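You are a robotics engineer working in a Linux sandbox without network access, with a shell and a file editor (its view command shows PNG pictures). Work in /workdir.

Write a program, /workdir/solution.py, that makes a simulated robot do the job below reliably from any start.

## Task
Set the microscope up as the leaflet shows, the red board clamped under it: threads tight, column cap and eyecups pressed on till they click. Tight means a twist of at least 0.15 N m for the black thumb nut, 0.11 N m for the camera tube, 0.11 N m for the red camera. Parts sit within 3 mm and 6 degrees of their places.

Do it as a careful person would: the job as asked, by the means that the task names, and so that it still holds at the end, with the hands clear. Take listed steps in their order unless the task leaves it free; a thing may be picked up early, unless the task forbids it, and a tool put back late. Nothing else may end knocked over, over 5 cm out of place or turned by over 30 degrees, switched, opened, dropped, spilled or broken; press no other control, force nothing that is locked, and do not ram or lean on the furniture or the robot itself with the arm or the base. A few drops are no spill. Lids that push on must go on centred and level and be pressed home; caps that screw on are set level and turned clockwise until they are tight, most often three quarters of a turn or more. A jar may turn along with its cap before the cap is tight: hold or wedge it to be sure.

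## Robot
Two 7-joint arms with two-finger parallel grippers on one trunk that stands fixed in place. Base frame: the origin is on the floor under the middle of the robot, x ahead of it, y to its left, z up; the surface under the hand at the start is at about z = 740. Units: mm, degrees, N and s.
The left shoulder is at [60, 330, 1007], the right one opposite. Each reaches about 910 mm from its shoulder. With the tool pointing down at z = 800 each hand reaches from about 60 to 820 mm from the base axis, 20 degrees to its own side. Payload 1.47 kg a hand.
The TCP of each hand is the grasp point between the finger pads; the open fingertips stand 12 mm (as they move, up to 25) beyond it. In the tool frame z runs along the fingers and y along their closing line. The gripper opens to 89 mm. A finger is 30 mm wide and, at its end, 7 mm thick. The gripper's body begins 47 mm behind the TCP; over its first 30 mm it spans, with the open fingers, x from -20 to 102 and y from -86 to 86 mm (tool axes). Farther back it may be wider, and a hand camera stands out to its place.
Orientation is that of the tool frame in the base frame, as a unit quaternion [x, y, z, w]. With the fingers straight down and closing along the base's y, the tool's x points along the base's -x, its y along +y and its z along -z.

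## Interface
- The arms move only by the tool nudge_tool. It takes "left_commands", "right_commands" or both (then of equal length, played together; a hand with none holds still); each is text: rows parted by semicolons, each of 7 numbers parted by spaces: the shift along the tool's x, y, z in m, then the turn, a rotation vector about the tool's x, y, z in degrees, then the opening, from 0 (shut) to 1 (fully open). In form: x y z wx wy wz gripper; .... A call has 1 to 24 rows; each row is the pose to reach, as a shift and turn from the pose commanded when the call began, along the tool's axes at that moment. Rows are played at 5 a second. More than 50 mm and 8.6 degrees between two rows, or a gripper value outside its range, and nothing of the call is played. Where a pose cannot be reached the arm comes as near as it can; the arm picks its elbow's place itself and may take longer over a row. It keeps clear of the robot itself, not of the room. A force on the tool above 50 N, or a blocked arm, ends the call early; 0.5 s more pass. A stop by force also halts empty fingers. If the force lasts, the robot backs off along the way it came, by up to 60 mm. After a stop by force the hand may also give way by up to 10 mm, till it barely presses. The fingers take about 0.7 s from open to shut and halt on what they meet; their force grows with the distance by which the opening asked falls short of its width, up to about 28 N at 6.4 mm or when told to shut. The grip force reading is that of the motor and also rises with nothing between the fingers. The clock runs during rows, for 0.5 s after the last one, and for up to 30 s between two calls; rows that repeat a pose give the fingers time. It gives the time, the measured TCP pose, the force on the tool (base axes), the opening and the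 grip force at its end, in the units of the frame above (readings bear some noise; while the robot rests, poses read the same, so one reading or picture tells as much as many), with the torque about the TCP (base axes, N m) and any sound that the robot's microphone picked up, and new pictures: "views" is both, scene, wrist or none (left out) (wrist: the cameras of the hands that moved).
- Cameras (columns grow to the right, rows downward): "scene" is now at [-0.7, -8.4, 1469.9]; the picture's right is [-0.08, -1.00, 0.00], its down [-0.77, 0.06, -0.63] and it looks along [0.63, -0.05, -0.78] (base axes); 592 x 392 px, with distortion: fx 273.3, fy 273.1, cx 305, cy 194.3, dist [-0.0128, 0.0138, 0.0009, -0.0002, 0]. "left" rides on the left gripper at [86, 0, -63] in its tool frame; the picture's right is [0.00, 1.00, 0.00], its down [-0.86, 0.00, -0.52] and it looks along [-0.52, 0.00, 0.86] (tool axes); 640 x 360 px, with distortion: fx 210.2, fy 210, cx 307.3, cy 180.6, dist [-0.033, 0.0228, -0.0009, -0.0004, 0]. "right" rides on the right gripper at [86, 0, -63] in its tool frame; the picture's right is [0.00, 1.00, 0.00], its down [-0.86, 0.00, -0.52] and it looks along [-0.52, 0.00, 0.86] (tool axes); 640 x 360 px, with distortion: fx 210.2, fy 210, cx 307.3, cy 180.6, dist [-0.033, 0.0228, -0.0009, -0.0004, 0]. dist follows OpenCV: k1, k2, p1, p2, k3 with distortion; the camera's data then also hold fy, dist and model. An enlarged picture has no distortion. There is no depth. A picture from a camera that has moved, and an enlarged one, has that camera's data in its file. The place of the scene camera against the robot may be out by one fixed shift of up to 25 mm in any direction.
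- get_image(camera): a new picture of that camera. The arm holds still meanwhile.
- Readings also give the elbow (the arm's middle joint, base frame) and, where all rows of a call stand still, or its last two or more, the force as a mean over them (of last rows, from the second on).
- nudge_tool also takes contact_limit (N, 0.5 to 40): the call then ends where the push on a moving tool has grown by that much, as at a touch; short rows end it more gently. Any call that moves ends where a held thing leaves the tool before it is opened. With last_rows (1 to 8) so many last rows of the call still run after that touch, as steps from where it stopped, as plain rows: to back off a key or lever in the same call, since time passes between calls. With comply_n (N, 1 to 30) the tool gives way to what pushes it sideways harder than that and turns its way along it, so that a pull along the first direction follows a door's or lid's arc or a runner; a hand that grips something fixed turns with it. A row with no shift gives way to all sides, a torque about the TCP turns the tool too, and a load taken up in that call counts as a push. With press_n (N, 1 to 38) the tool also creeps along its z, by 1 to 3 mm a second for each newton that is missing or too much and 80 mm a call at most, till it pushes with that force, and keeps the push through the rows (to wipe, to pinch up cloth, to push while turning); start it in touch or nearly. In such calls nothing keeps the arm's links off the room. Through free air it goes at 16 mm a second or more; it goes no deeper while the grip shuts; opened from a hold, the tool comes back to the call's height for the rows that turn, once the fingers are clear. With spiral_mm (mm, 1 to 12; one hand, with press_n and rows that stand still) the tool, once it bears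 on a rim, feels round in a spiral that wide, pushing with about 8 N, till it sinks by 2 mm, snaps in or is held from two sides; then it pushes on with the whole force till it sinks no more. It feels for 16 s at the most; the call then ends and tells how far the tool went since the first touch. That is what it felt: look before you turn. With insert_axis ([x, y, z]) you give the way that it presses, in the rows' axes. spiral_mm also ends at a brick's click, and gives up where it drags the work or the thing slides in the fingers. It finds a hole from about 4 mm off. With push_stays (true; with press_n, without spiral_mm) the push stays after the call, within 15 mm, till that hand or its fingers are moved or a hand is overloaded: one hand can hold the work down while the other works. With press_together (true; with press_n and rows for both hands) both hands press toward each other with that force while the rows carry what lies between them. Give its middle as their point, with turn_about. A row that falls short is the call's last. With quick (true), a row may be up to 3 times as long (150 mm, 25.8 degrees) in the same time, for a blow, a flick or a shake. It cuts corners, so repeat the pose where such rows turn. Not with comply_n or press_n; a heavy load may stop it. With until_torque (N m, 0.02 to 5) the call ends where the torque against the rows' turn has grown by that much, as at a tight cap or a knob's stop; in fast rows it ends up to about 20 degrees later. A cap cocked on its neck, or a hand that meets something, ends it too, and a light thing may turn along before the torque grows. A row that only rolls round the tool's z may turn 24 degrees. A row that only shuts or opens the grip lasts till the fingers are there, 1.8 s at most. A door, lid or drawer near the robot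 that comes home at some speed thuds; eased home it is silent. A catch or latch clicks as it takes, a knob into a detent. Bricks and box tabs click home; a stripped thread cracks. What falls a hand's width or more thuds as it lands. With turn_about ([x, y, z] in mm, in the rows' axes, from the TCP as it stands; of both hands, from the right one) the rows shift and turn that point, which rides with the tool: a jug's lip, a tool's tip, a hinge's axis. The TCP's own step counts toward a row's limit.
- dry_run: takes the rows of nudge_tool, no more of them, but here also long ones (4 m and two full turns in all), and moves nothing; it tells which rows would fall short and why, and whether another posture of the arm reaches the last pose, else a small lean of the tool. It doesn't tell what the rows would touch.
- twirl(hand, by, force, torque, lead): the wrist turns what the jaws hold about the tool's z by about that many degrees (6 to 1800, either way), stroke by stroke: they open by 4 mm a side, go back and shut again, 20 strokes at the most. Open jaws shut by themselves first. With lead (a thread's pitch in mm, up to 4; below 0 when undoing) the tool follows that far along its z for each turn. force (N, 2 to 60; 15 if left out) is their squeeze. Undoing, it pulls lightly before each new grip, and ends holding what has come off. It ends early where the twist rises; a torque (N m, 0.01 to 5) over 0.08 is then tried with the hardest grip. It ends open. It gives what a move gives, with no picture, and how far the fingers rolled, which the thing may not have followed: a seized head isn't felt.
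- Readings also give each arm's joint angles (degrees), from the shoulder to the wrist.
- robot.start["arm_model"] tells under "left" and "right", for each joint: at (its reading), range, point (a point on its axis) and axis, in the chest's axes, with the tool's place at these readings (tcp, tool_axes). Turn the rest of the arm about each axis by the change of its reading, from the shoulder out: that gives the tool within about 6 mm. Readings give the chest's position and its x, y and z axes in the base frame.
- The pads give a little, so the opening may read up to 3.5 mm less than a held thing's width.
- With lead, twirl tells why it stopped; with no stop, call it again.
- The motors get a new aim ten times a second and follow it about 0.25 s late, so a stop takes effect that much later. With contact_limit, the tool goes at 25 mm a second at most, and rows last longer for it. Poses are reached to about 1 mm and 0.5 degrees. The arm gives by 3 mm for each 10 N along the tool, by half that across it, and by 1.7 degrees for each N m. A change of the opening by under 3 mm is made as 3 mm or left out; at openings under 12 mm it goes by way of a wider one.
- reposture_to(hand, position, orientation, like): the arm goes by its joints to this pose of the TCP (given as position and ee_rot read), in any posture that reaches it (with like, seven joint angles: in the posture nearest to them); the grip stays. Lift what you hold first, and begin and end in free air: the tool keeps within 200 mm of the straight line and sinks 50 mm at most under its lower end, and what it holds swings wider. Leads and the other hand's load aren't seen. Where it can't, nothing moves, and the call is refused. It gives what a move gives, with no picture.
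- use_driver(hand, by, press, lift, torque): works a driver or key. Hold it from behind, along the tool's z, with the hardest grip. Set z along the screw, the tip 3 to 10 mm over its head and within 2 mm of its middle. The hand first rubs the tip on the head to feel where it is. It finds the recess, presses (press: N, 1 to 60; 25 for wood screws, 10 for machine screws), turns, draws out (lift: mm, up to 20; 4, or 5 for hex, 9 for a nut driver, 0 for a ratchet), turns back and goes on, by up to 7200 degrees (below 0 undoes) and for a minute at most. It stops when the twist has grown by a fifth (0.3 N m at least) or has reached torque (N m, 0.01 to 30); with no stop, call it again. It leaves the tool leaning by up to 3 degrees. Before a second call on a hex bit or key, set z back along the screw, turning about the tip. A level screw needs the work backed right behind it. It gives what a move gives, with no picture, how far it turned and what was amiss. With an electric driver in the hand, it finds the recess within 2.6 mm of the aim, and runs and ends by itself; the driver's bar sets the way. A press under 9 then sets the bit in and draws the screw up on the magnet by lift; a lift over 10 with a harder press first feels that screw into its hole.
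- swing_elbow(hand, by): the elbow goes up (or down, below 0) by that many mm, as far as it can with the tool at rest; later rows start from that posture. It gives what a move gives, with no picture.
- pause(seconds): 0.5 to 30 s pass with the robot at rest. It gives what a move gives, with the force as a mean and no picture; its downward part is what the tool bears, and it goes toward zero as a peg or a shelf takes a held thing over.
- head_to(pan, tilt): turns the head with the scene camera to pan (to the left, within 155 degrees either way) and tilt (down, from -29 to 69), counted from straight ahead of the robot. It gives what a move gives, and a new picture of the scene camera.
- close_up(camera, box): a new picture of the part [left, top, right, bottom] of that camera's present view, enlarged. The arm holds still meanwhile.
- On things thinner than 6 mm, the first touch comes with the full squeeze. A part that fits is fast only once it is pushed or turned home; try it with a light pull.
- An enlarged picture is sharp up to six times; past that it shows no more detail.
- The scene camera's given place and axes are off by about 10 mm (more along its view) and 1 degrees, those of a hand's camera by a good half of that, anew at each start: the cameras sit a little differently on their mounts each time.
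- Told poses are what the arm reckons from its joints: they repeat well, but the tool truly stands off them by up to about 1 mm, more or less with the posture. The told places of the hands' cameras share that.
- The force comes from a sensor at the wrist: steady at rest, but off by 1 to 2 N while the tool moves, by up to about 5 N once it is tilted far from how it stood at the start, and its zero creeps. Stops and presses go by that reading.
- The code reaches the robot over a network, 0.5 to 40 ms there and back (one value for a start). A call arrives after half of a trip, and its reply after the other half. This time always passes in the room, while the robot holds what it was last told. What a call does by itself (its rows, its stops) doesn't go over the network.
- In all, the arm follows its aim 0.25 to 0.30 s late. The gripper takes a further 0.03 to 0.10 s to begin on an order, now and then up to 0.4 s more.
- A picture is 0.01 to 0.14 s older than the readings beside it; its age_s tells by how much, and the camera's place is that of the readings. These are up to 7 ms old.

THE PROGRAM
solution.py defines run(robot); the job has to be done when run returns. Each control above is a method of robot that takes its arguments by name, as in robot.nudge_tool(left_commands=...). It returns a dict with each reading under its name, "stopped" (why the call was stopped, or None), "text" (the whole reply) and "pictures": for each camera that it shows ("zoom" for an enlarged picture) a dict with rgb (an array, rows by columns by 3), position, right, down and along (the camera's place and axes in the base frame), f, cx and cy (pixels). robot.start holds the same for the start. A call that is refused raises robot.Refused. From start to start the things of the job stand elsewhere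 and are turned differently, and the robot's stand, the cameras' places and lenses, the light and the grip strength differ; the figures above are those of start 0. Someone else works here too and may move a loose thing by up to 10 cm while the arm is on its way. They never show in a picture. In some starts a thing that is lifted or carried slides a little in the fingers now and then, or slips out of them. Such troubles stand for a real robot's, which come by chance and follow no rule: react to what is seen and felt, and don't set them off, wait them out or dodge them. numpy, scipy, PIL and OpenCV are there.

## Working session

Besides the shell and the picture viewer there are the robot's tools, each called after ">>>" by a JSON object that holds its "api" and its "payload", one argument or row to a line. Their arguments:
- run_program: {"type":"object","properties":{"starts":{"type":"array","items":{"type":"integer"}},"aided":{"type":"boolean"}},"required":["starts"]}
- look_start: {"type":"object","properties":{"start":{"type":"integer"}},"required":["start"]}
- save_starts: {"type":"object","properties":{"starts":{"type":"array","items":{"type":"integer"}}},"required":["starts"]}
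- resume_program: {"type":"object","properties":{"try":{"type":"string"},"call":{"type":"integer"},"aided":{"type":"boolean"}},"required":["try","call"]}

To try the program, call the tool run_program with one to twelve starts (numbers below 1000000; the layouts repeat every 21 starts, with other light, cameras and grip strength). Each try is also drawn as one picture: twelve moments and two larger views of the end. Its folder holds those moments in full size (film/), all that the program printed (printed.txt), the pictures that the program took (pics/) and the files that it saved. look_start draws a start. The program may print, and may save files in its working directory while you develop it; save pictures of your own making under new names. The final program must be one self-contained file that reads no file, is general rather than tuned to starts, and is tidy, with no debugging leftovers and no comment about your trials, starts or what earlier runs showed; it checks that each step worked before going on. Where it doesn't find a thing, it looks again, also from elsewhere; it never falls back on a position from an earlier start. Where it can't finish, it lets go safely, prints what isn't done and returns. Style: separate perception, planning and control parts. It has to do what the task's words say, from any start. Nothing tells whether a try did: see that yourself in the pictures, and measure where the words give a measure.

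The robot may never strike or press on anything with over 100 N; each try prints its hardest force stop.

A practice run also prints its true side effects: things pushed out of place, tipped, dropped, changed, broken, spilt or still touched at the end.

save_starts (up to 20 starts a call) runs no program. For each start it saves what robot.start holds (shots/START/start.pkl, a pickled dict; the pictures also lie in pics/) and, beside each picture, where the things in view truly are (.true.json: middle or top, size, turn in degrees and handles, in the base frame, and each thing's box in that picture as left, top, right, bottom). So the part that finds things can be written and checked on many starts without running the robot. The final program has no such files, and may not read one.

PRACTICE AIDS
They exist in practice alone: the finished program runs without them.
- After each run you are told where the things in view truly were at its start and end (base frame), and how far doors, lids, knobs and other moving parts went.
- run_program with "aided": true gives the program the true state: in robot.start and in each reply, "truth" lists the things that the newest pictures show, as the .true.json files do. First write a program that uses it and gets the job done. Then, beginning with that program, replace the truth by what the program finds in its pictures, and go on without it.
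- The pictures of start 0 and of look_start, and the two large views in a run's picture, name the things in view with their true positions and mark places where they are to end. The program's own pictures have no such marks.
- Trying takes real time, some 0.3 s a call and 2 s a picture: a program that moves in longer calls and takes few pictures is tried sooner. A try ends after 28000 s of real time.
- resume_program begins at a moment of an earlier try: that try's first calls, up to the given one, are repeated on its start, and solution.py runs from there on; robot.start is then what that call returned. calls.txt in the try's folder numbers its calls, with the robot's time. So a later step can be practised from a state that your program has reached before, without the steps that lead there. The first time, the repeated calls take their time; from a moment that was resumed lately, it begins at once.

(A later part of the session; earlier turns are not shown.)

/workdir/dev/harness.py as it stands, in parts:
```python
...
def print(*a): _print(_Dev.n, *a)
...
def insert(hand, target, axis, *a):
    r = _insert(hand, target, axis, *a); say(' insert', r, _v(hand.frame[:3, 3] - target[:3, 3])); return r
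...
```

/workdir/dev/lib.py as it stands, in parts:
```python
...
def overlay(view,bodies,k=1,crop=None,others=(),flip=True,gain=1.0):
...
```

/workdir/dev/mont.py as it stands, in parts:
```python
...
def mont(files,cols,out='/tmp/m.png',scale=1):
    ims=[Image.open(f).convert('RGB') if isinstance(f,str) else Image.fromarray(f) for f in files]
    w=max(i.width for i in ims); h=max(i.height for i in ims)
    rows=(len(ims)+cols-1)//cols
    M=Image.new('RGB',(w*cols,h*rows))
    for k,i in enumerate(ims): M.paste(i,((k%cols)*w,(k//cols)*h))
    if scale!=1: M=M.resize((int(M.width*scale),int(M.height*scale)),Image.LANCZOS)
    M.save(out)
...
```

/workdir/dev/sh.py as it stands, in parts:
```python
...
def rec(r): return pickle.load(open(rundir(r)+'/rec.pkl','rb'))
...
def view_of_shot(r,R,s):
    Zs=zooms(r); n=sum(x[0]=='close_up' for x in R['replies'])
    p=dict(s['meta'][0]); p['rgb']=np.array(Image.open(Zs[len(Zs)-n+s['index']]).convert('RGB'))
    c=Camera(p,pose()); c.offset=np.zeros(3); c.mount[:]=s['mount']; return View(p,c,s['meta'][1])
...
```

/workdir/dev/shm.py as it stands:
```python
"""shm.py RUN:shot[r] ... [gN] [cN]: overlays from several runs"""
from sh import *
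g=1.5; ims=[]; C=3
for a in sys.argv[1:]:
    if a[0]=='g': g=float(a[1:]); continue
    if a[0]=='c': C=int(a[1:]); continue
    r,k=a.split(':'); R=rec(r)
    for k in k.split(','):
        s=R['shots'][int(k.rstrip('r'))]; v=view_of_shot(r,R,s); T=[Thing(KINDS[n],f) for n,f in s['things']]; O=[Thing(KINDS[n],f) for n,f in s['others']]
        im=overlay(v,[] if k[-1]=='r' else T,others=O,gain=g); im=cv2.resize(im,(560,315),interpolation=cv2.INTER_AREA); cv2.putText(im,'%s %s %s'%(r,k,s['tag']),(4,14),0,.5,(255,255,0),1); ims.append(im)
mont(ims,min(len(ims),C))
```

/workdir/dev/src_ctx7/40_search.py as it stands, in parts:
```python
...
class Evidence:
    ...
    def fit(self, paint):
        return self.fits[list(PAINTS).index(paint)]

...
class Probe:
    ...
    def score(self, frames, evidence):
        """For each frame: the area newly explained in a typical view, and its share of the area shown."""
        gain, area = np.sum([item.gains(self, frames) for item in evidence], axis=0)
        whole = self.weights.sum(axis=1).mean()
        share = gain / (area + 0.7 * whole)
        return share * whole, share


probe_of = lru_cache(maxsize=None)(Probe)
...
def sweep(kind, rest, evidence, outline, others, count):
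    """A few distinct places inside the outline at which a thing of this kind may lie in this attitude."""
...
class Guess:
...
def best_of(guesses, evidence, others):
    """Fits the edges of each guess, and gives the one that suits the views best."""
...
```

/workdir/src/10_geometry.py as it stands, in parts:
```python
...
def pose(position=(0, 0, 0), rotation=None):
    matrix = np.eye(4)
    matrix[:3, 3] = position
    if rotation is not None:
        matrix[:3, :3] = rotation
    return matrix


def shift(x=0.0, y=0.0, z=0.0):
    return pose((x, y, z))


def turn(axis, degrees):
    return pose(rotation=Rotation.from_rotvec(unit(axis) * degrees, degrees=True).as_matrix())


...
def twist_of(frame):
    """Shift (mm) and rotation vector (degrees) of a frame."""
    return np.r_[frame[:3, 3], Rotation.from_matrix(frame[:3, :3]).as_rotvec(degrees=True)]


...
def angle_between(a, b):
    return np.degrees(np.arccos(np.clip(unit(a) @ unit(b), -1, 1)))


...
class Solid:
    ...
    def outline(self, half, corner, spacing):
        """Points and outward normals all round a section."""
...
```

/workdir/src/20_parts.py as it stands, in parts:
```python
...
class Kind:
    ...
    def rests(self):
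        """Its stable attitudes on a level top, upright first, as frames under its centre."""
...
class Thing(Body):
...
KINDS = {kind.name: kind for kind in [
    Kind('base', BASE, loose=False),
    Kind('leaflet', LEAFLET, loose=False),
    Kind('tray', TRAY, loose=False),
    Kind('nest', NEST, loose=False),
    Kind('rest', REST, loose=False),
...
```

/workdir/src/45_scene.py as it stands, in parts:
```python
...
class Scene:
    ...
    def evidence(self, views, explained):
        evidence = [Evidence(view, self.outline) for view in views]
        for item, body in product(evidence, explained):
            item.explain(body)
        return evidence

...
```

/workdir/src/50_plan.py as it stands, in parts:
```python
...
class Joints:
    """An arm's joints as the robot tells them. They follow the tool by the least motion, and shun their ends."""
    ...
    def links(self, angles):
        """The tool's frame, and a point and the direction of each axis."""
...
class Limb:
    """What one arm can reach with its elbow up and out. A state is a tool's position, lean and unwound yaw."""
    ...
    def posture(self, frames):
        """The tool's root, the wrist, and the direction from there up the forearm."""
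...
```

View /tmp/m.png

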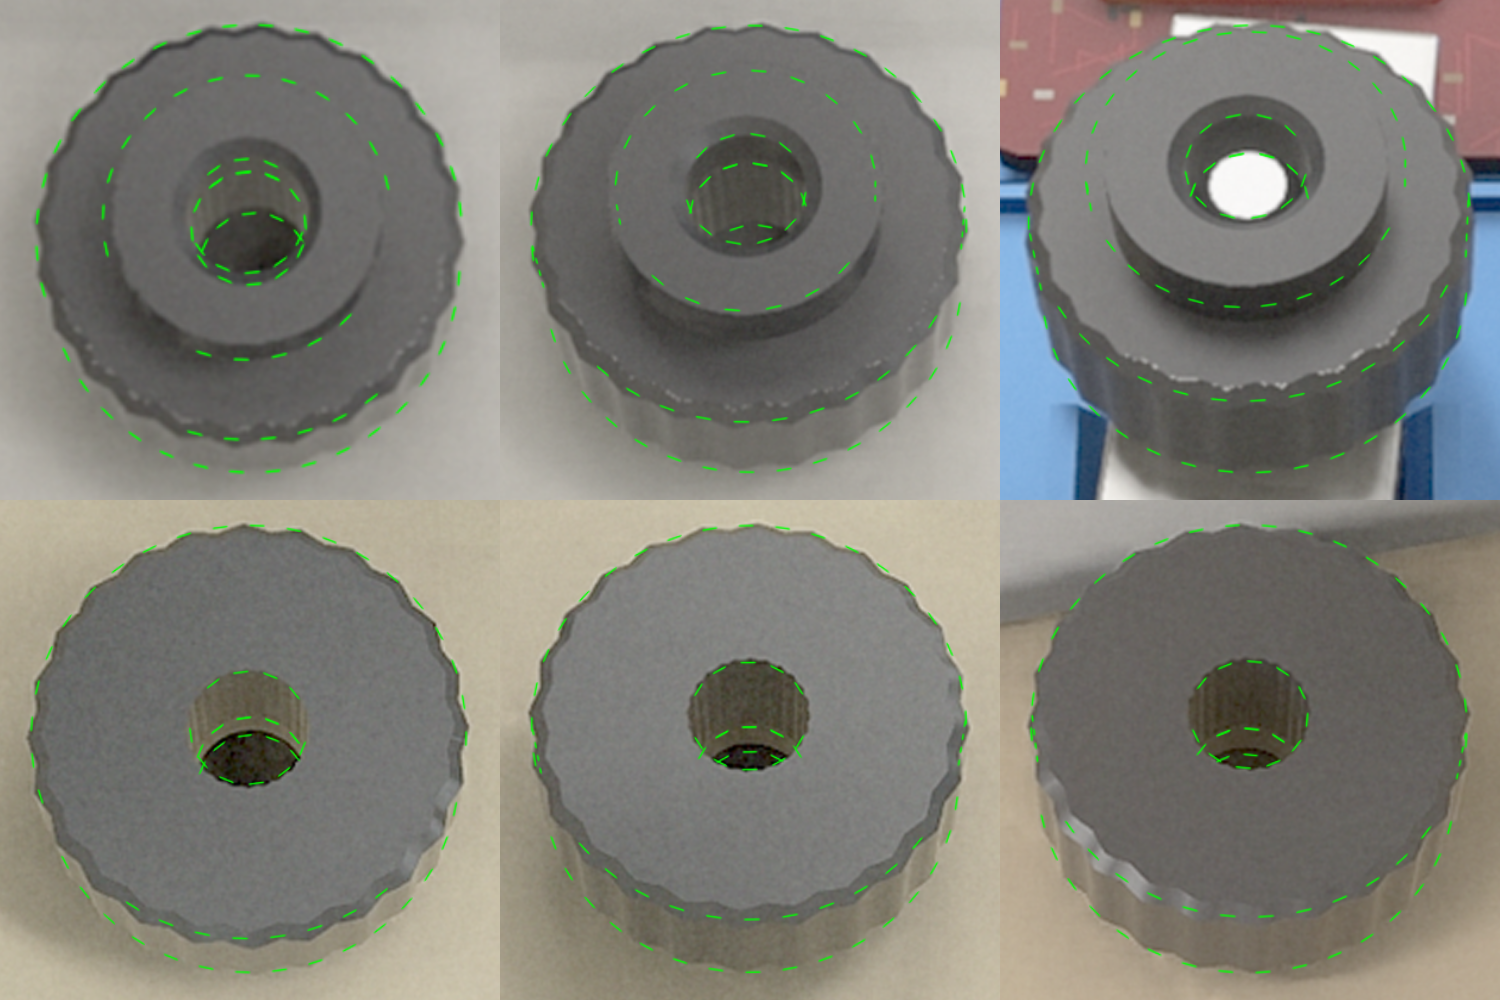

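```bash
cd /workdir/dev; export OMP_NUM_THREADS=1 OPENBLAS_NUM_THREADS=1; python3 shm.py 020_start5:78,79,81,82 020_start11:73,131 020_start2:96,108 020_start0:150 g1.8; grep -n "refit lamp" ../runs/020_start2/log.txt | cut -c1-200;  grep -n "refit zoom" ../runs/020_start0/log.txt | cut -c1-200; grep -n "refit nut" ../runs/020_start11/log.txt | cut -c1-200; grep -n "refit cap" ../runs/020_start9/log.txt | cut -c1-200
```

```text
250: refit lamp False (676.5 -720.7 786.2) tilt 0.0 d (0.0 0.0 0.0) a0.0 q(0.19 0.00 0.07 0.04 0.06 0.04 0.06 0.23 0.04) shot 92
278: refit lamp False (374.5 -504.7 788.4) tilt 5.3 d (0.0 0.0 0.0) a0.0 q(0.20 0.00 0.05 0.05 0.12 0.06 0.07 0.06 0.16) shot 117
306: refit lamp False (753.9 -720.2 767.2) tilt 91.2 d (0.0 0.0 0.0) a0.0 q(0.12 0.23 0.18 0.21 0.11 0.06 0.11 0.21 0.19) shot 142
316: refit lamp True (662.0 -415.7 786.2) tilt 0.0 d (1.1 1.8 0.0) a1.1 q(0.72 0.65) shot 143
318: refit lamp True (662.4 -415.0 786.2) tilt 0.0 d (0.4 0.7 0.0) a0.2 q(0.76 0.65) shot 144
429: refit zoom True (817.5 141.6 793.7) tilt 0.0 d (-1.0 -0.8 -0.0) a0.5 q(0.71 0.66) shot 143
431: refit zoom True (818.3 142.5 793.7) tilt 0.0 d (0.8 0.8 -0.0) a0.1 q(0.58 0.73) shot 144
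463: refit zoom True (695.9 222.5 778.5) tilt 81.8 d (-0.6 0.4 0.0) a1.2 q(0.50 0.38) shot 169
465: refit zoom True (694.9 223.4 778.5) tilt 81.8 d (-1.0 0.9 -0.0) a0.4 q(0.37 0.37 0.31 0.32 0.31 0.33 0.33 0.28 0.39) shot 170
499: refit zoom True (696.8 221.0 778.5) tilt 81.8 d (2.0 -2.4 0.0) a1.2 q(0.43 0.45 0.18 0.29 0.21 0.20 0.19 0.45 0.33) shot 191
501: refit zoom True (696.2 221.9 778.5) tilt 81.8 d (-0.6 0.9 -0.0) a1.1 q(0.47 0.48 0.48 0.47 0.18 0.17 0.48 0.21 0.35) shot 192
531: refit zoom True (697.3 221.0 778.5) tilt 81.8 d (1.2 -1.0 0.0) a0.4 q(0.59 0.36) shot 217
533: refit zoom True (697.5 221.2 778.4) tilt 81.8 d (0.1 0.3 -0.2) a0.2 q(0.62 0.37) shot 218
566: refit zoom True (480.4 291.0 776.1) tilt 81.8 d (0.1 -1.2 0.0) a1.3 q(0.57 0.44) shot 243
568: refit zoom True (480.2 290.9 776.0) tilt 81.8 d (-0.2 -0.2 -0.1) a0.1 q(0.59 0.46) shot 244
142: refit nut True (436.3 -21.7 746.5) tilt 0.0 d (0.0 -0.4 -0.0) a0.0 q(0.69 0.67) shot 50
144: refit nut True (436.1 -21.8 746.5) tilt 0.0 d (-0.3 -0.0 -0.0) a0.0 q(0.69 0.72) shot 51
166: refit nut True (433.0 -237.1 746.5) tilt 0.0 d (0.8 0.3 -1.0) a7.3 q(0.56 0.70 0.68) shot 56
168: refit nut True (433.5 -237.9 746.5) tilt 0.0 d (0.6 -0.8 0.0) a0.0 q(0.59 0.67) shot 57
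212: refit nut False (601.3 16.8 790.8) tilt 0.4 d (0.0 0.0 0.0) a0.0 q(0.06 0.00 0.14 0.00 0.00 0.11 0.02 0.01 0.00) shot 82
242: refit nut True (448.4 32.7 751.9) tilt 90.0 d (-0.6 -0.6 -0.0) a10.2 q(0.40 0.36 0.38 0.34 0.30 0.34 0.35 0.31 0.41) shot 107
271: refit nut True (447.8 33.9 751.9) tilt 90.0 d (-1.5 2.5 5.4) a90.0 q(0.19 0.51 0.18 0.41 0.61 0.47 0.60 0.16 0.70) shot 132
355: refit cap True (450.7 -108.5 749.5) tilt 175.0 d (2.6 0.2 0.1) a2.6 q(0.65 0.57 0.64) shot 96
444: refit cap True (448.3 -108.9 754.0) tilt 0.0 d (0.1 -0.3 1.8) a10.8 q(0.60 0.72 0.62) shot 165
446: refit cap True (448.4 -109.4 754.0) tilt 0.0 d (0.1 -0.4 0.0) a0.1 q(0.53 0.41) shot 166
```

```bash
cd /workdir/dev; export OMP_NUM_THREADS=1 OPENBLAS_NUM_THREADS=1; python3 shm.py 020_start5:78,79,81,82 020_start11:107,132 020_start9:96,165,166 020_start0:170,192,218 g1.8; sed -n '245,250p' ../runs/020_start2/log.txt | cut -c1-250; grep survey ../runs/020_start2/log.txt | grep -o "lamp([^)]*) t[0-9]*" | head; python3 -c "
import json
for c in ('scene','right'):
  T=json.load(open('/workdir/shots/2/pics/000_%s.true.json'%c)); T=T['things'] if isinstance(T,dict) else T
  print([(t['centre']) for t in T if 'lamp' in t['name']])"
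```

```text
 TRUTH holder 602,-39,777 y-90 t0; board 602,-39,776 y-91 t0; clamp 603,5,780 y89 t1; clamp 603,-82,780 y-96 t1; sleeve 699,-39,825 y1 t0; nut 602,-83,791 y-102 t0; nut 602,5,791 y-26 t0
== arm  call 484  real 1696s
 plan 30.8s lamp right w24 g27/1.4 (676,-733,740 l28 r137 o38)>(665,-255,740 l27 r188 o38)
 plan 28.4s lamp right w24 g27/1.4 (676,-733,740 l28 r137 o38)>(665,-255,740 l27 r188 o38)
  #485 t939 nudge r21 p(597.4 -736.7 902.5) F(0.3 -0.1 -0.9) T(0.01 -0.03 0.01) w88.7 g0  
 refit lamp False (676.5 -720.7 786.2) tilt 0.0 d (0.0 0.0 0.0) a0.0 q(0.19 0.00 0.07 0.04 0.06 0.04 0.06 0.23 0.04) shot 92
lamp(560 -383 757) t3
lamp(556 -316 758) t3
lamp(661 -418 786) t0
lamp(560 -383 757) t3
lamp(556 -316 758) t3
lamp(661 -418 786) t0
lamp(676 -721 786) t0
lamp(661 -418 786) t0
lamp(374 -505 788) t5
lamp(661 -418 786) t0
[[556.0, -315.0, 757.0], [561.0, -382.0, 757.0], [661.0, -416.0, 787.0], [833.0, -246.0, 787.0]]
[[556.0, -315.0, 757.0], [561.0, -382.0, 757.0], [661.0, -416.0, 787.0], [833.0, -246.0, 787.0]]
```

View /tmp/m.png

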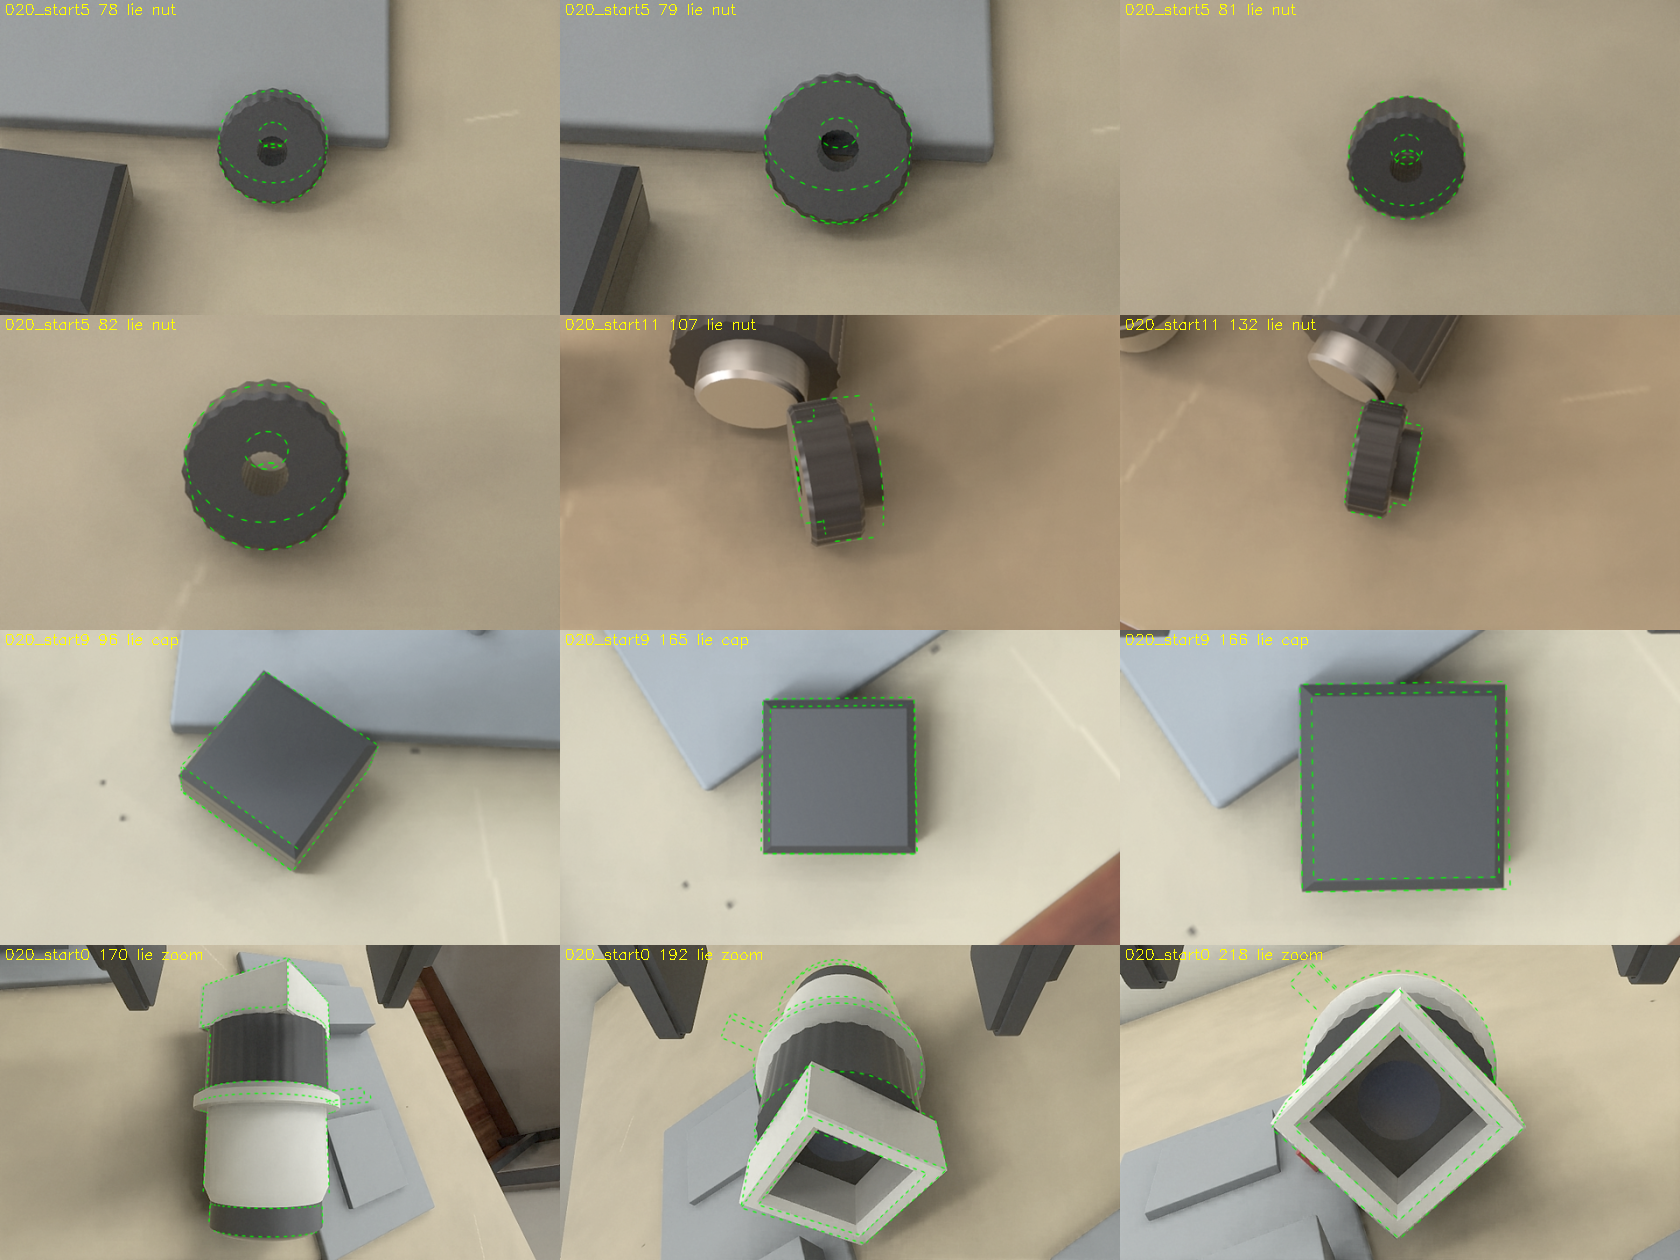

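```bash
cd /workdir/dev; export OMP_NUM_THREADS=1 OPENBLAS_NUM_THREADS=1; grep " survey " ../runs/020_start2/log.txt | cut -c1-900 | head -2; python3 shm.py 020_start2:6,7,8,9,10,11 g1.3
```

```text
 survey 359s False 23 leaflet(949 -273 870) t0; tray(522 -333 748) t0; rest(764 214 748) t0; nest(497 181 750) t0; board(550 -236 755) t0; nut(507 -528 747) t0; nut(476 -6 747) t0; tube(821 -150 754) t90; holder(673 -279 758) t0; zoom(574 348 794) t0; eyecup(451 -125 747) t0; arm(804 245 778) t6; camera(761 -405 768) t0; clamp(560 -383 757) t3; clamp(556 -316 758) t3; eyepiece(719 420 764) t0; lamp(661 -418 786) t0; cap(437 -295 751) t10; head(461 165 790) t0; eyepiece(486 83 764) t0; eyecup(477 -440 753) t0; sleeve(773 52 795) t0 shot 11
 survey 54s False 24 leaflet(949 -273 870) t0; tray(522 -333 748) t0; rest(764 214 748) t0; nest(497 181 750) t0; board(550 -236 755) t0; nut(507 -528 747) t0; nut(476 -6 747) t0; tube(821 -150 754) t90; holder(673 -279 758) t0; zoom(574 348 794) t0; eyecup(451 -125 747) t0; arm(804 245 778) t6; camera(761 -405 768) t0; clamp(560 -383 757) t3; clamp(556 -316 758) t3; eyepiece(719 420 764) t0; lamp(661 -418 786) t0; cap(437 -295 751) t10; head(461 165 790) t0; eyepiece(486 83 764) t0; eyecup(477 -440 753) t0; sleeve(777 51 795) t0; lamp(676 -721 786) t0 shot 33
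```

View /tmp/m.png

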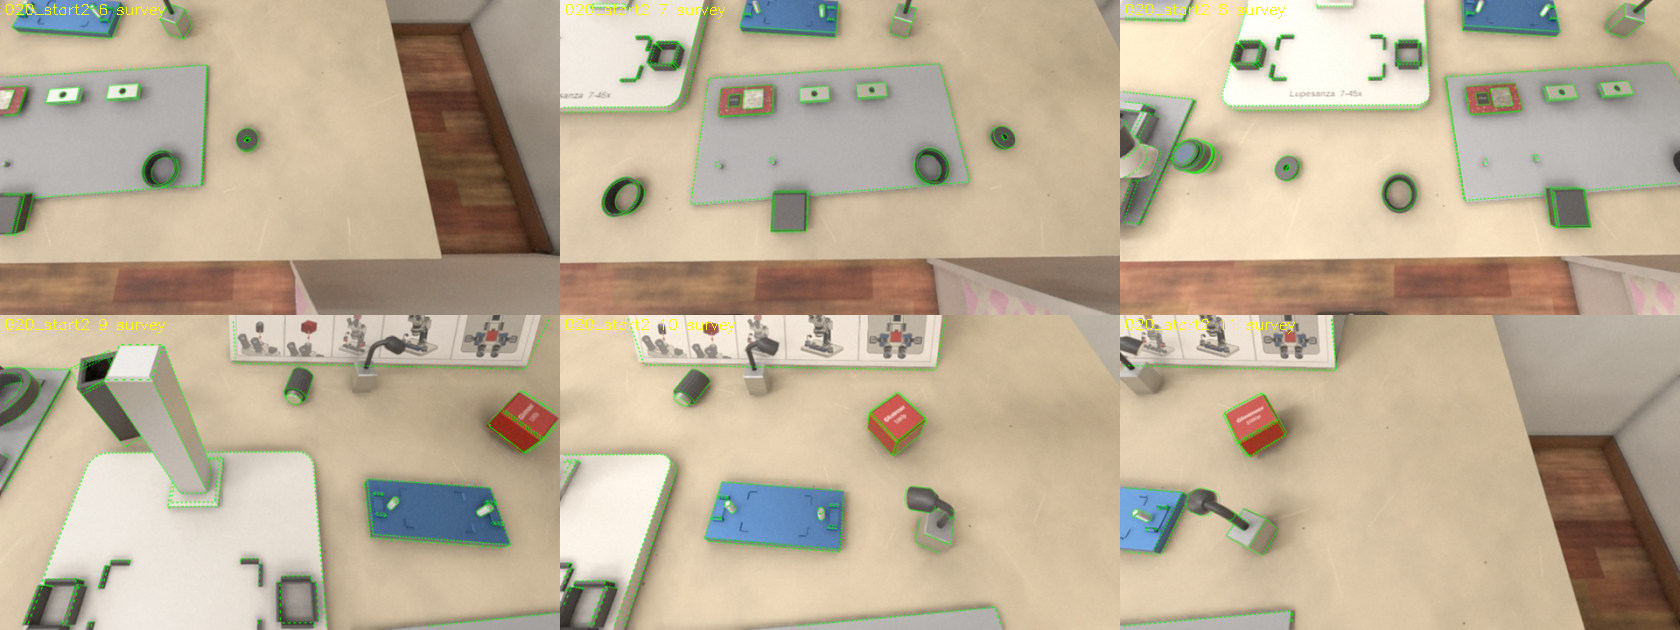

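```bash
cd /workdir/dev; export OMP_NUM_THREADS=1 OPENBLAS_NUM_THREADS=1; cat > /tmp/l1.py <<'E'
import sys; sys.path.insert(0,'/workdir/dev')
from sh import *
r='020_start2'; R=rec(r); S=[s for s in R['shots'] if s['tag']=='survey'][:12]; V=[view_of_shot(r,R,s) for s in S]
for v,s in zip(V,S): v.camera.table_colour=s['colour']
st=R['states']['holder']; sc=Scene(); sc.things=[Thing(KINDS[n],f) for n,f in S[0]['things']]; sc.outline=np.array(st['outline']); print(sc.outline[:,:2].round().tolist())
ev=sc.evidence(V,sc.things); k=KINDS['lamp']
print([ (t.kind.name,twist_of(t.frame)) for t in sc.things if t.kind.name=='leaflet'])
F=np.array([shift(833+dx,-246+dy,740)@turn(Z,y) for y in range(0,360,15) for dx in (-12,-8,-4,0,4,8,12) for dy in (-12,-8,-4,0,4,8,12)])
g,sh=probe_of(k.shape,400).score(F,ev); b=g.argmax(); print('true',twist_of(F[b]),g[b],sh[b])
G=best_of([Guess(Thing(k,F[b]))],ev,sc.things); print(G.gain,G.share,G.support)
for f in sweep(k,k.rests[0],ev,sc.outline,sc.things,10): print(twist_of(f),probe_of(k.shape,400).score(f[None],ev))
ims=[]
for i in (9,10):
    e=ev[i]; ims+= [overlay(V[i],[G.thing]),cv2.resize(np.dstack([e.explained,e.fit('dark'),e.fit('metal')])*255,(640,360)).astype(np.uint8)[::-1,::-1]]
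mont(ims,2)
E
python3 /tmp/l1.py
```

```text
[[975.0, -720.0], [990.0, -55.0], [990.0, 475.0], [400.0, 475.0], [395.0, 450.0], [365.0, -575.0], [365.0, -705.0], [370.0, -785.0], [390.0, -785.0]]
[('leaflet', array([ 867.43, -271.04,  739.91,   -0.  ,   -0.  ,   -1.57]))]
true [ 833. -234.  740.   -0.   -0.  -90.] -39.97078601718789 -0.021688368063825243
-20.957260037825346 -0.011371524420715663 0.5812111842607784
[ 377.46 -595.81  743.     -0.     -0.   -144.  ] (array([-55.15]), array([-0.03]))
[ 974.04 -480.77  743.     -0.     -0.   -156.  ] (array([-26.25]), array([-0.01]))
[ 974.04 -493.26  743.      0.      0.    156.  ] (array([-29.81]), array([-0.02]))
[ 970.51 -477.6   743.     -0.     -0.   -108.  ] (array([-48.87]), array([-0.03]))
[ 974.54 -715.34  743.      0.      0.    180.  ] (array([-62.21]), array([-0.03]))
[ 970.51 -504.18  743.      0.      0.    108.  ] (array([-73.17]), array([-0.04]))
[ 974.04 -519.47  743.     -0.     -0.   -156.  ] (array([-63.36]), array([-0.03]))
[ 965.79 -478.09  743.      0.      0.    -60.  ] (array([-76.3]), array([-0.04]))
[ 964.8  -487.49  743.      0.      0.     48.  ] (array([-82.11]), array([-0.04]))
[ 675.2  -728.89  743.      0.      0.     96.  ] (array([-51.55]), array([-0.03]))
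```

View /tmp/m.png

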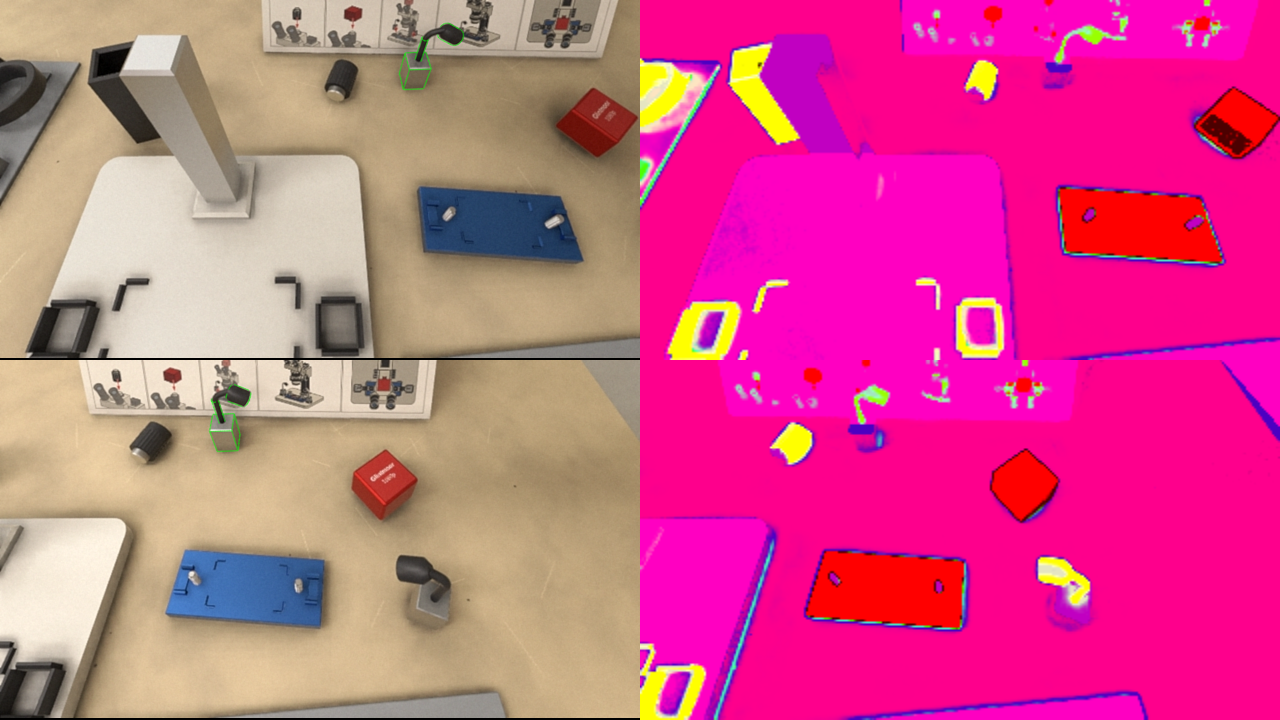

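```bash
cd /workdir/dev; export OMP_NUM_THREADS=1 OPENBLAS_NUM_THREADS=1; sed -n '460,472p;497,508p' ../runs/020_start0/log.txt | cut -c1-200; grep -n -B12 -A6 "#481 " ../runs/020_start1/log.txt | cut -c1-330; grep -h "lean\|blocked\|as near\|fall short\|could not\|touch[a-z]* the" ../runs/020*/log.txt | cut -c1-300 | head
```

```text
 mounts ['(-2.06 1.52 -1.30 -0.39 0.60 0.34)', '(4.12 -3.51 12.88 -0.10 -0.05 -0.77)']
 plan 42.0s zoom left w56 g75/3.5 (745,203,765 l30 r177 o70)>(796,84,765 l16 r181 o70)
  #666 t1397 nudge l19 p(638.1 164.8 903.7) F(-0.7 1.4 1.2) T(-0.29 -0.06 -0.09) w88.4 g0  
 refit zoom True (695.9 222.5 778.5) tilt 81.8 d (-0.6 0.4 0.0) a1.2 q(0.50 0.38) shot 169
  #668 t1398 nudge l3 p(657.3 195.2 839.0) F(-0.7 1.5 1.2) T(-0.30 -0.06 -0.10) w70.3 g0  
 refit zoom True (694.9 223.4 778.5) tilt 81.8 d (-1.0 0.9 -0.0) a0.4 q(0.37 0.37 0.31 0.32 0.31 0.33 0.33 0.28 0.39) shot 170
  #670 t1401 nudge l2 p(664.3 207.9 811.8) F(-0.6 1.4 1.2) T(-0.29 -0.05 -0.09) w70.3 g0  
  #671 t1404 nudge l12 p(673.8 222.3 781.8) F(-0.7 1.3 1.2) T(-0.28 -0.06 -0.09) w70.3 g0 {'contact_limit': 6} 
  #672 t1405 nudge l1 p(673.8 222.1 781.7) F(-1.0 1.2 1.3) T(-0.27 -0.14 -0.13) w62.8 g29  
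 !! TROUBLE the fingers did not get hold of it
  #673 t1406 nudge l1 p(674.0 222.8 782.0) F(-0.7 1.4 1.3) T(-0.30 -0.05 -0.09) w72.5 g0  
  #674 t1409 nudge l5 p(659.5 202.5 825.6) F(-0.7 1.4 1.2) T(-0.29 -0.06 -0.09) w72.5 g0 {'contact_limit': 15} 
  #675 t1414 nudge l20 p(299.5 480.4 1059.6) F(-0.8 0.3 0.4) T(-0.06 -0.11 -0.01) w72.5 g0  
 plan 51.0s zoom left w56 g75/3.5 (743,203,765 l30 r-3 o70)>(796,84,765 l16 r1 o70)
  #707 t1508 nudge l17 p(632.0 165.1 904.1) F(-0.6 1.5 1.1) T(-0.31 -0.05 -0.10) w88.8 g0  
 refit zoom True (696.8 221.0 778.5) tilt 81.8 d (2.0 -2.4 0.0) a1.2 q(0.43 0.45 0.18 0.29 0.21 0.20 0.19 0.45 0.33) shot 191
  #709 t1510 nudge l3 p(657.9 192.9 838.5) F(-0.8 1.2 1.2) T(-0.27 -0.07 -0.10) w70.8 g0  
 refit zoom True (696.2 221.9 778.5) tilt 81.8 d (-0.6 0.9 -0.0) a1.1 q(0.47 0.48 0.48 0.47 0.18 0.17 0.48 0.21 0.35) shot 192
  #711 t1512 nudge l2 p(665.5 205.8 812.3) F(-0.6 1.3 1.1) T(-0.28 -0.05 -0.08) w70.8 g0  
  #712 t1515 nudge l12 p(674.9 221.4 782.1) F(-0.5 1.4 1.2) T(-0.29 -0.04 -0.08) w70.8 g0 {'contact_limit': 6} 
  #713 t1517 nudge l1 p(675.2 220.3 782.6) F(-0.7 1.7 3.0) T(-0.22 -0.10 -0.08) w63.2 g28  
 !! TROUBLE the fingers did not get hold of it
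  #714 t1518 nudge l1 p(675.0 220.8 782.2) F(-0.6 1.4 1.0) T(-0.29 -0.06 -0.10) w72.9 g0  
  #715 t1521 nudge l6 p(661.3 199.3 825.1) F(-0.6 1.5 1.1) T(-0.30 -0.05 -0.10) w72.9 g0 {'contact_limit': 15} 
  #716 t1526 nudge l19 p(301.3 481.1 1059.1) F(-0.5 -0.2 0.1) T(-0.02 -0.08 -0.02) w72.9 g0  
271-  #469 t916 nudge r14 p(718.6 -326.9 892.3) F(-0.9 -0.2 -0.9) T(0.01 -0.18 0.04) w88.8 g0  
272- refit tube True (798.6 -319.4 754.4) tilt 90.0 d (1.5 0.4 0.0) a0.9 q(0.68 0.66) shot 76
273-  #471 t917 nudge r3 p(757.3 -324.0 827.1) F(-1.1 0.0 -0.6) T(0.00 -0.18 0.02) w42.8 g0  
274- refit tube True (799.5 -319.7 754.4) tilt 90.0 d (0.8 -0.3 0.0) a1.0 q(0.64 0.61) shot 77
275-  #473 t918 nudge r2 p(772.4 -322.5 801.2) F(-1.2 -0.1 -0.7) T(0.01 -0.21 0.03) w42.8 g0  
276-  #474 t921 nudge r12 p(789.5 -320.7 771.4) F(-1.1 0.0 -0.7) T(0.00 -0.19 0.02) w42.8 g0 {'contact_limit': 6} 
277-  #475 t922 nudge r1 p(789.5 -320.6 771.7) F(-1.1 0.2 -0.4) T(0.01 -0.18 0.03) w29.2 g28  
278-  #476 t924 nudge r8 p(789.8 -320.5 810.7) F(-1.0 -0.1 -1.5) T(0.01 -0.19 0.03) w29.2 g28 {'contact_limit': 18} 
279-  #477 t930 nudge r24 p(682.1 -274.5 920.3) F(0.3 1.4 -0.1) T(-0.19 0.05 0.01) w29.2 g28  
280-  #478 t932 nudge r8 p(661.3 -265.8 810.3) F(0.6 1.3 0.2) T(-0.21 0.07 0.06) w29.2 g28  
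281- held True (0.3 0.1 -0.7 -0.0 -1.5 0.1) q(0.58) shot 78
282-  #480 t934 nudge r3 p(661.1 -265.5 783.2) F(0.4 1.5 0.2) T(-0.22 0.06 0.04) w29.2 g28  
283:  #481 t937 nudge r14 p(663.3 -269.5 775.9) F(0.6 1.3 0.3) T(-0.22 0.09 0.06) w29.2 g28 {'contact_limit': 5} the right forearm leant on something, up to 54 N | hardest press of base, trunk or arm so far: 54 N | stops so far: 1 | stopped in row 14 (right hand): the arm was blocked (forearm on something outside); the commanded
284- lower left 5.7
285-  #482 t938 nudge r1 p(664.1 -270.1 775.9) F(0.6 1.5 0.9) T(-0.22 0.08 0.05) w43.2 g0  the right forearm leant on something, up to 7 N | hardest press of base, trunk or arm so far: 54 N | stops so far: 1
286-  #483 t940 nudge r7 p(640.0 -354.3 823.8) F(0.4 1.6 0.9) T(-0.24 0.07 0.03) w43.2 g0  hardest press of base, trunk or arm so far: 54 N | stops so far: 1
287-  #484 t944 nudge r18 p(299.9 -480.6 1059.9) F(-0.1 0.3 -0.4) T(-0.05 -0.01 0.03) w43.2 g0  hardest press of base, trunk or arm so far: 54 N | stops so far: 1
288-  #485 t945 repos r1 p(300.4 -480.4 1059.7) F(-0.1 0.1 -0.4) T(-0.03 0.00 0.03) w43.2 g0  hardest press of base, trunk or arm so far: 54 N | stops so far: 1
289- plan 4.1s arm left w52 g42/2.0 (653,405,745 l32 r256 o66)>(702,-39,879 l41 r107 o59)
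  #481 t937 nudge r14 p(663.3 -269.5 775.9) F(0.6 1.3 0.3) T(-0.22 0.09 0.06) w29.2 g28 {'contact_limit': 5} the right forearm leant on something, up to 54 N | hardest press of base, trunk or arm so far: 54 N | stops so far: 1 | stopped in row 14 (right hand): the arm was blocked (forearm on somethi
  #482 t938 nudge r1 p(664.1 -270.1 775.9) F(0.6 1.5 0.9) T(-0.22 0.08 0.05) w43.2 g0  the right forearm leant on something, up to 7 N | hardest press of base, trunk or arm so far: 54 N | stops so far: 1
```

```bash
cd /workdir/dev; sed -n '1,270p' ../runs/020_start1/log.txt | grep " survey \|plan.*tube" | cut -c1-900; ls ../runs/020_start1 ../runs/020_start1/film | head -30; sed -n '476,483p' ../runs/020_start1/calls.txt | cut -c1-600
```

```text
 survey 299s True 24 leaflet(960 -303 870) t0; tray(504 -346 749) t0; rest(627 356 748) t0; nest(526 180 752) t0; board(541 -252 755) t0; sleeve(895 181 795) t0; nut(630 -209 747) t0; holder(642 -397 758) t0; camera(500 -589 762) t0; arm(705 393 777) t10; nut(452 -27 747) t0; clamp(539 -399 757) t0; clamp(540 -332 757) t0; cap(500 -112 748) t0; lamp(682 -535 786) t0; zoom(700 228 794) t0; tube(797 -320 754) t90; head(471 66 784) t0; eyecup(815 -484 747) t0; lamp(725 -295 786) t0; eyecup(466 -256 753) t0; eyepiece(648 148 764) t0; eyepiece(479 453 764) t0 shot 11
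 plan 13.5s tube right w29 g59/3.4 (817,-318,754 l29 r-4 o43)>(665,-250,740 l59 r90 o43)
 plan 15.8s tube right w29 g59/3.4 (817,-318,754 l29 r-4 o43)>(665,-250,740 l59 r90 o43)
../runs/020_start1:
log.txt
pics
printed.txt
solution.pyls: cannot access '../runs/020_start1/film': No such file or directory
sed: can't read ../runs/020_start1/calls.txt: No such file or directory
```

View /workdir/shots/1/pics/000_scene.png

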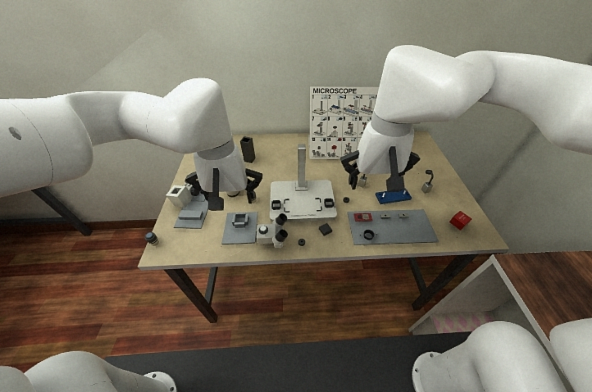

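```bash
cd /workdir/dev; export OMP_NUM_THREADS=1 OPENBLAS_NUM_THREADS=1; cat j1.py | head -40; cat > /tmp/j3.py <<'E'
import sys; sys.path.insert(0,'/workdir/dev')
from sh import *
rows=[]
for d in sorted(glob.glob('/workdir/runs/020*/rec.pkl')):
    R=pickle.load(open(d,'rb')); S=R['start']; L={n:Limb(n,Joints(S['arm_model'][n],S['chest position'])) for n in ('left','right')}; last=None
    for i,(name,k,r) in enumerate(R['replies']):
        h=k.get('hand') or ('left' if 'left_commands' in k else 'right' if 'right_commands' in k else None)
        if not h or isinstance(r,str): continue
        q=np.array(r[h+'_joint angles']); T,P,A=L[h].joints.links(q); f=pose(r[h+'_position'],Rotation.from_quat(r[h+'_ee_rot']).as_matrix())
        root,wrist,fore=L[h].posture(f); lean=angle_between(f[:3,2],-Z)
        rows.append((d.split('/')[-2],i+1,h,f[:3,3].round(),round(lean),q.round(),P[3].round(),P[4].round(),(P[4]-wrist).round(),r[h+'_elbow']))
rows.sort(key=lambda r:r[6][2]); seen=set()
for r in rows:
    key=(r[0],r[1]//15)
    if key in seen: continue
    seen.add(key); print(*r)
    if len(seen)>22: break
E
python3 /tmp/j3.py
```

```text
import pickle,sys,numpy as np,glob
np.set_printoptions(precision=0,suppress=True,linewidth=200)
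R=pickle.load(open(glob.glob('/workdir/runs/%s*/rec.pkl'%sys.argv[1])[0],'rb'))
off=R['resumed']['n'] if R['resumed'] else 0
h=sys.argv[2]
for n in range(int(sys.argv[3]),int(sys.argv[4])+1):
    name,k,r=R['replies'][n-1-off]
    if isinstance(r,str): print(n,name,r); continue
    if name=='close_up' or (h+'_commands' not in k and k.get('hand')!=h): continue
    ex=[l for l in r['text'].split('\n') if 'reach' in l or 'blocked' in l or 'joints allow' in l]
    print(n,name[:5],k.get(h+'_commands','').count(';')+1,np.array(r[h+'_position']),'J',np.array(r[h+'_joint angles']),'E',np.array(r[h+'_elbow']),' '.join(ex)[:260])
if len(sys.argv)>5:
    for j in R['start']['arm_model'][h]['joints']: print(j)
020_start9 477 right [474. -15. 782.] 63 [-48. 101.  80. 107. -41.  60. -82.] [ 290. -506.  940.] [ 521. -248.  883.] [ -3. -34. -56.] [290.2, -505.9, 940.0]
020_start9 480 right [518. -92. 814.] 63 [-52.  95.  82. 100. -32.  70. -88.] [ 281. -526.  973.] [ 563. -322.  922.] [ -3. -28. -46.] [281.1, -526.0, 972.9]
020_start9 505 right [821. -63. 779.] 42 [ -8.  86.  60.  44. -29.  42. -56.] [ 358. -328. 1003.] [ 684. -218.  934.] [  3. -15. -11.] [357.9, -328.2, 1001.9]
020_start9 695 left [860. 123. 853.] 60 [-18.  87.  69.  46. -16.  38. -71.] [ 355.  372. 1005.] [693. 291. 954.] [ -2.  13. -22.] [355.0, 372.0, 1005.1]
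020_start2 603 left [807. 304. 803.] 36 [ -47.   87.   80.   80.  -95.   45. -154.] [ 297.  511. 1012.] [624. 395. 960.] [12. 25.  2.] [297.0, 511.0, 1012.1]
020_start0 132 right [812. -75. 770.] 42 [-14.  83.  58.  56. -31.  34. -49.] [ 356. -360. 1016.] [ 666. -227.  920.] [  4. -21. -15.] [355.9, -359.0, 1016.1]
020_start2 774 right [ 850. -678.  900.] 45 [ -47.   87.   86.   41.  -97.   46. -162.] [ 298. -509. 1019.] [ 629. -625. 1024.] [ -3. -13.   2.] [298.0, -509.0, 1019.1]
020_start5 163 right [838. -27. 771.] 35 [  9.  78.  29.  43. -40.  29.  13.] [ 349. -260. 1022.] [ 659. -123.  930.] [ 0. -1. -0.] [348.9, -259.0, 1022.1]
020_start6 494 left [799.  -5. 778.] 42 [ -3.  79.  48.  54. -21.  30. -46.] [ 356.  306. 1027.] [653. 149. 925.] [  4.  14. -10.] [356.1, 306.1, 1027.0]
020_start6 495 left [799.  -5. 778.] 42 [ -3.  79.  48.  54. -21.  30. -46.] [ 356.  306. 1027.] [653. 149. 925.] [  4.  14. -10.] [356.1, 306.1, 1027.0]
020_start3 481 left [788. 323. 796.] 41 [-36.  81.  64.  52. -24.  62. -66.] [ 324.  465. 1030.] [671. 470. 974.] [ -3.  14. -13.] [325.0, 465.0, 1030.0]
020_start2 618 left [ 299.  480. 1060.] 0 [-99.  93. 146. 126. -52. 134. -78.] [  43.  626. 1034.] [ 242.  531. 1307.] [17. 67.  0.] [42.9, 626.1, 1034.0]
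020_start2 585 right [ 823. -157.  774.] 21 [ -12.   79.   59.   50.  -64.   53. -125.] [ 356. -348. 1035.] [ 682. -232.  978.] [  5. -10.   0.] [356.0, -348.0, 1035.1]
020_start4 37 right [ 789. -277.  874.] 50 [-38.  81.  75.  56. -25.  64. -76.] [ 320. -471. 1039.] [ 670. -454. 1019.] [ -2. -16. -20.] [319.9, -471.0, 1039.0]
020_start10 555 right [ 818. -166.  806.] 35 [-21.  78.  60.  55. -34.  47. -49.] [ 349. -392. 1043.] [ 682. -300.  980.] [  3. -17. -10.] [349.0, -391.9, 1042.9]
020_start7 476 right [782. -78. 779.] 28 [-10.  76.  53.  54. -34.  50. -48.] [ 355. -340. 1045.] [ 673. -210.  973.] [  4. -12.  -5.] [355.1, -340.9, 1045.1]
020_start3 406 left [819. -38. 844.] 42 [  7.  75.  39.  45. -20.  30. -29.] [ 347.  262. 1046.] [655. 104. 982.] [ 3.  5. -2.] [347.0, 262.2, 1045.9]
020_start5 165 right [838. -28. 811.] 35 [  8.  73.  30.  47. -39.  32.  13.] [ 347. -264. 1048.] [ 659. -124.  970.] [ 0. -0. -1.] [347.1, -265.1, 1049.1]
020_start3 464 right [ 758. -362.  768.] 15 [ -45.   78.   73.   78.  -83.   64. -143.] [ 302. -498. 1053.] [ 633. -398.  991.] [  6. -13.   2.] [301.1, -498.1, 1053.1]
020_start3 465 right [ 758. -362.  769.] 15 [ -45.   78.   73.   78.  -83.   64. -143.] [ 301. -498. 1053.] [ 632. -398.  991.] [  6. -13.   2.] [301.1, -498.1, 1053.1]
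020_start7 60 left [809.  68. 787.] 28 [ -4.  73.  43.  53. -35.  40. -20.] [ 353.  315. 1055.] [667. 180. 971.] [ 3.  7. -1.] [353.0, 314.0, 1053.9]
020_start9 511 right [ 666. -288.  779.] 42 [-56.  77.  69.  88. -30.  58. -84.] [ 264. -541. 1055.] [ 591. -459.  957.] [ -4. -25. -23.] [263.8, -541.1, 1056.1]
020_start10 574 right [ 818. -244.  776.] 15 [-13.  73.  42.  49. -40.  55.  -9.] [ 352. -360. 1056.] [ 692. -296.  994.] [ 1. -4. -1.] [351.9, -359.9, 1056.9]
```

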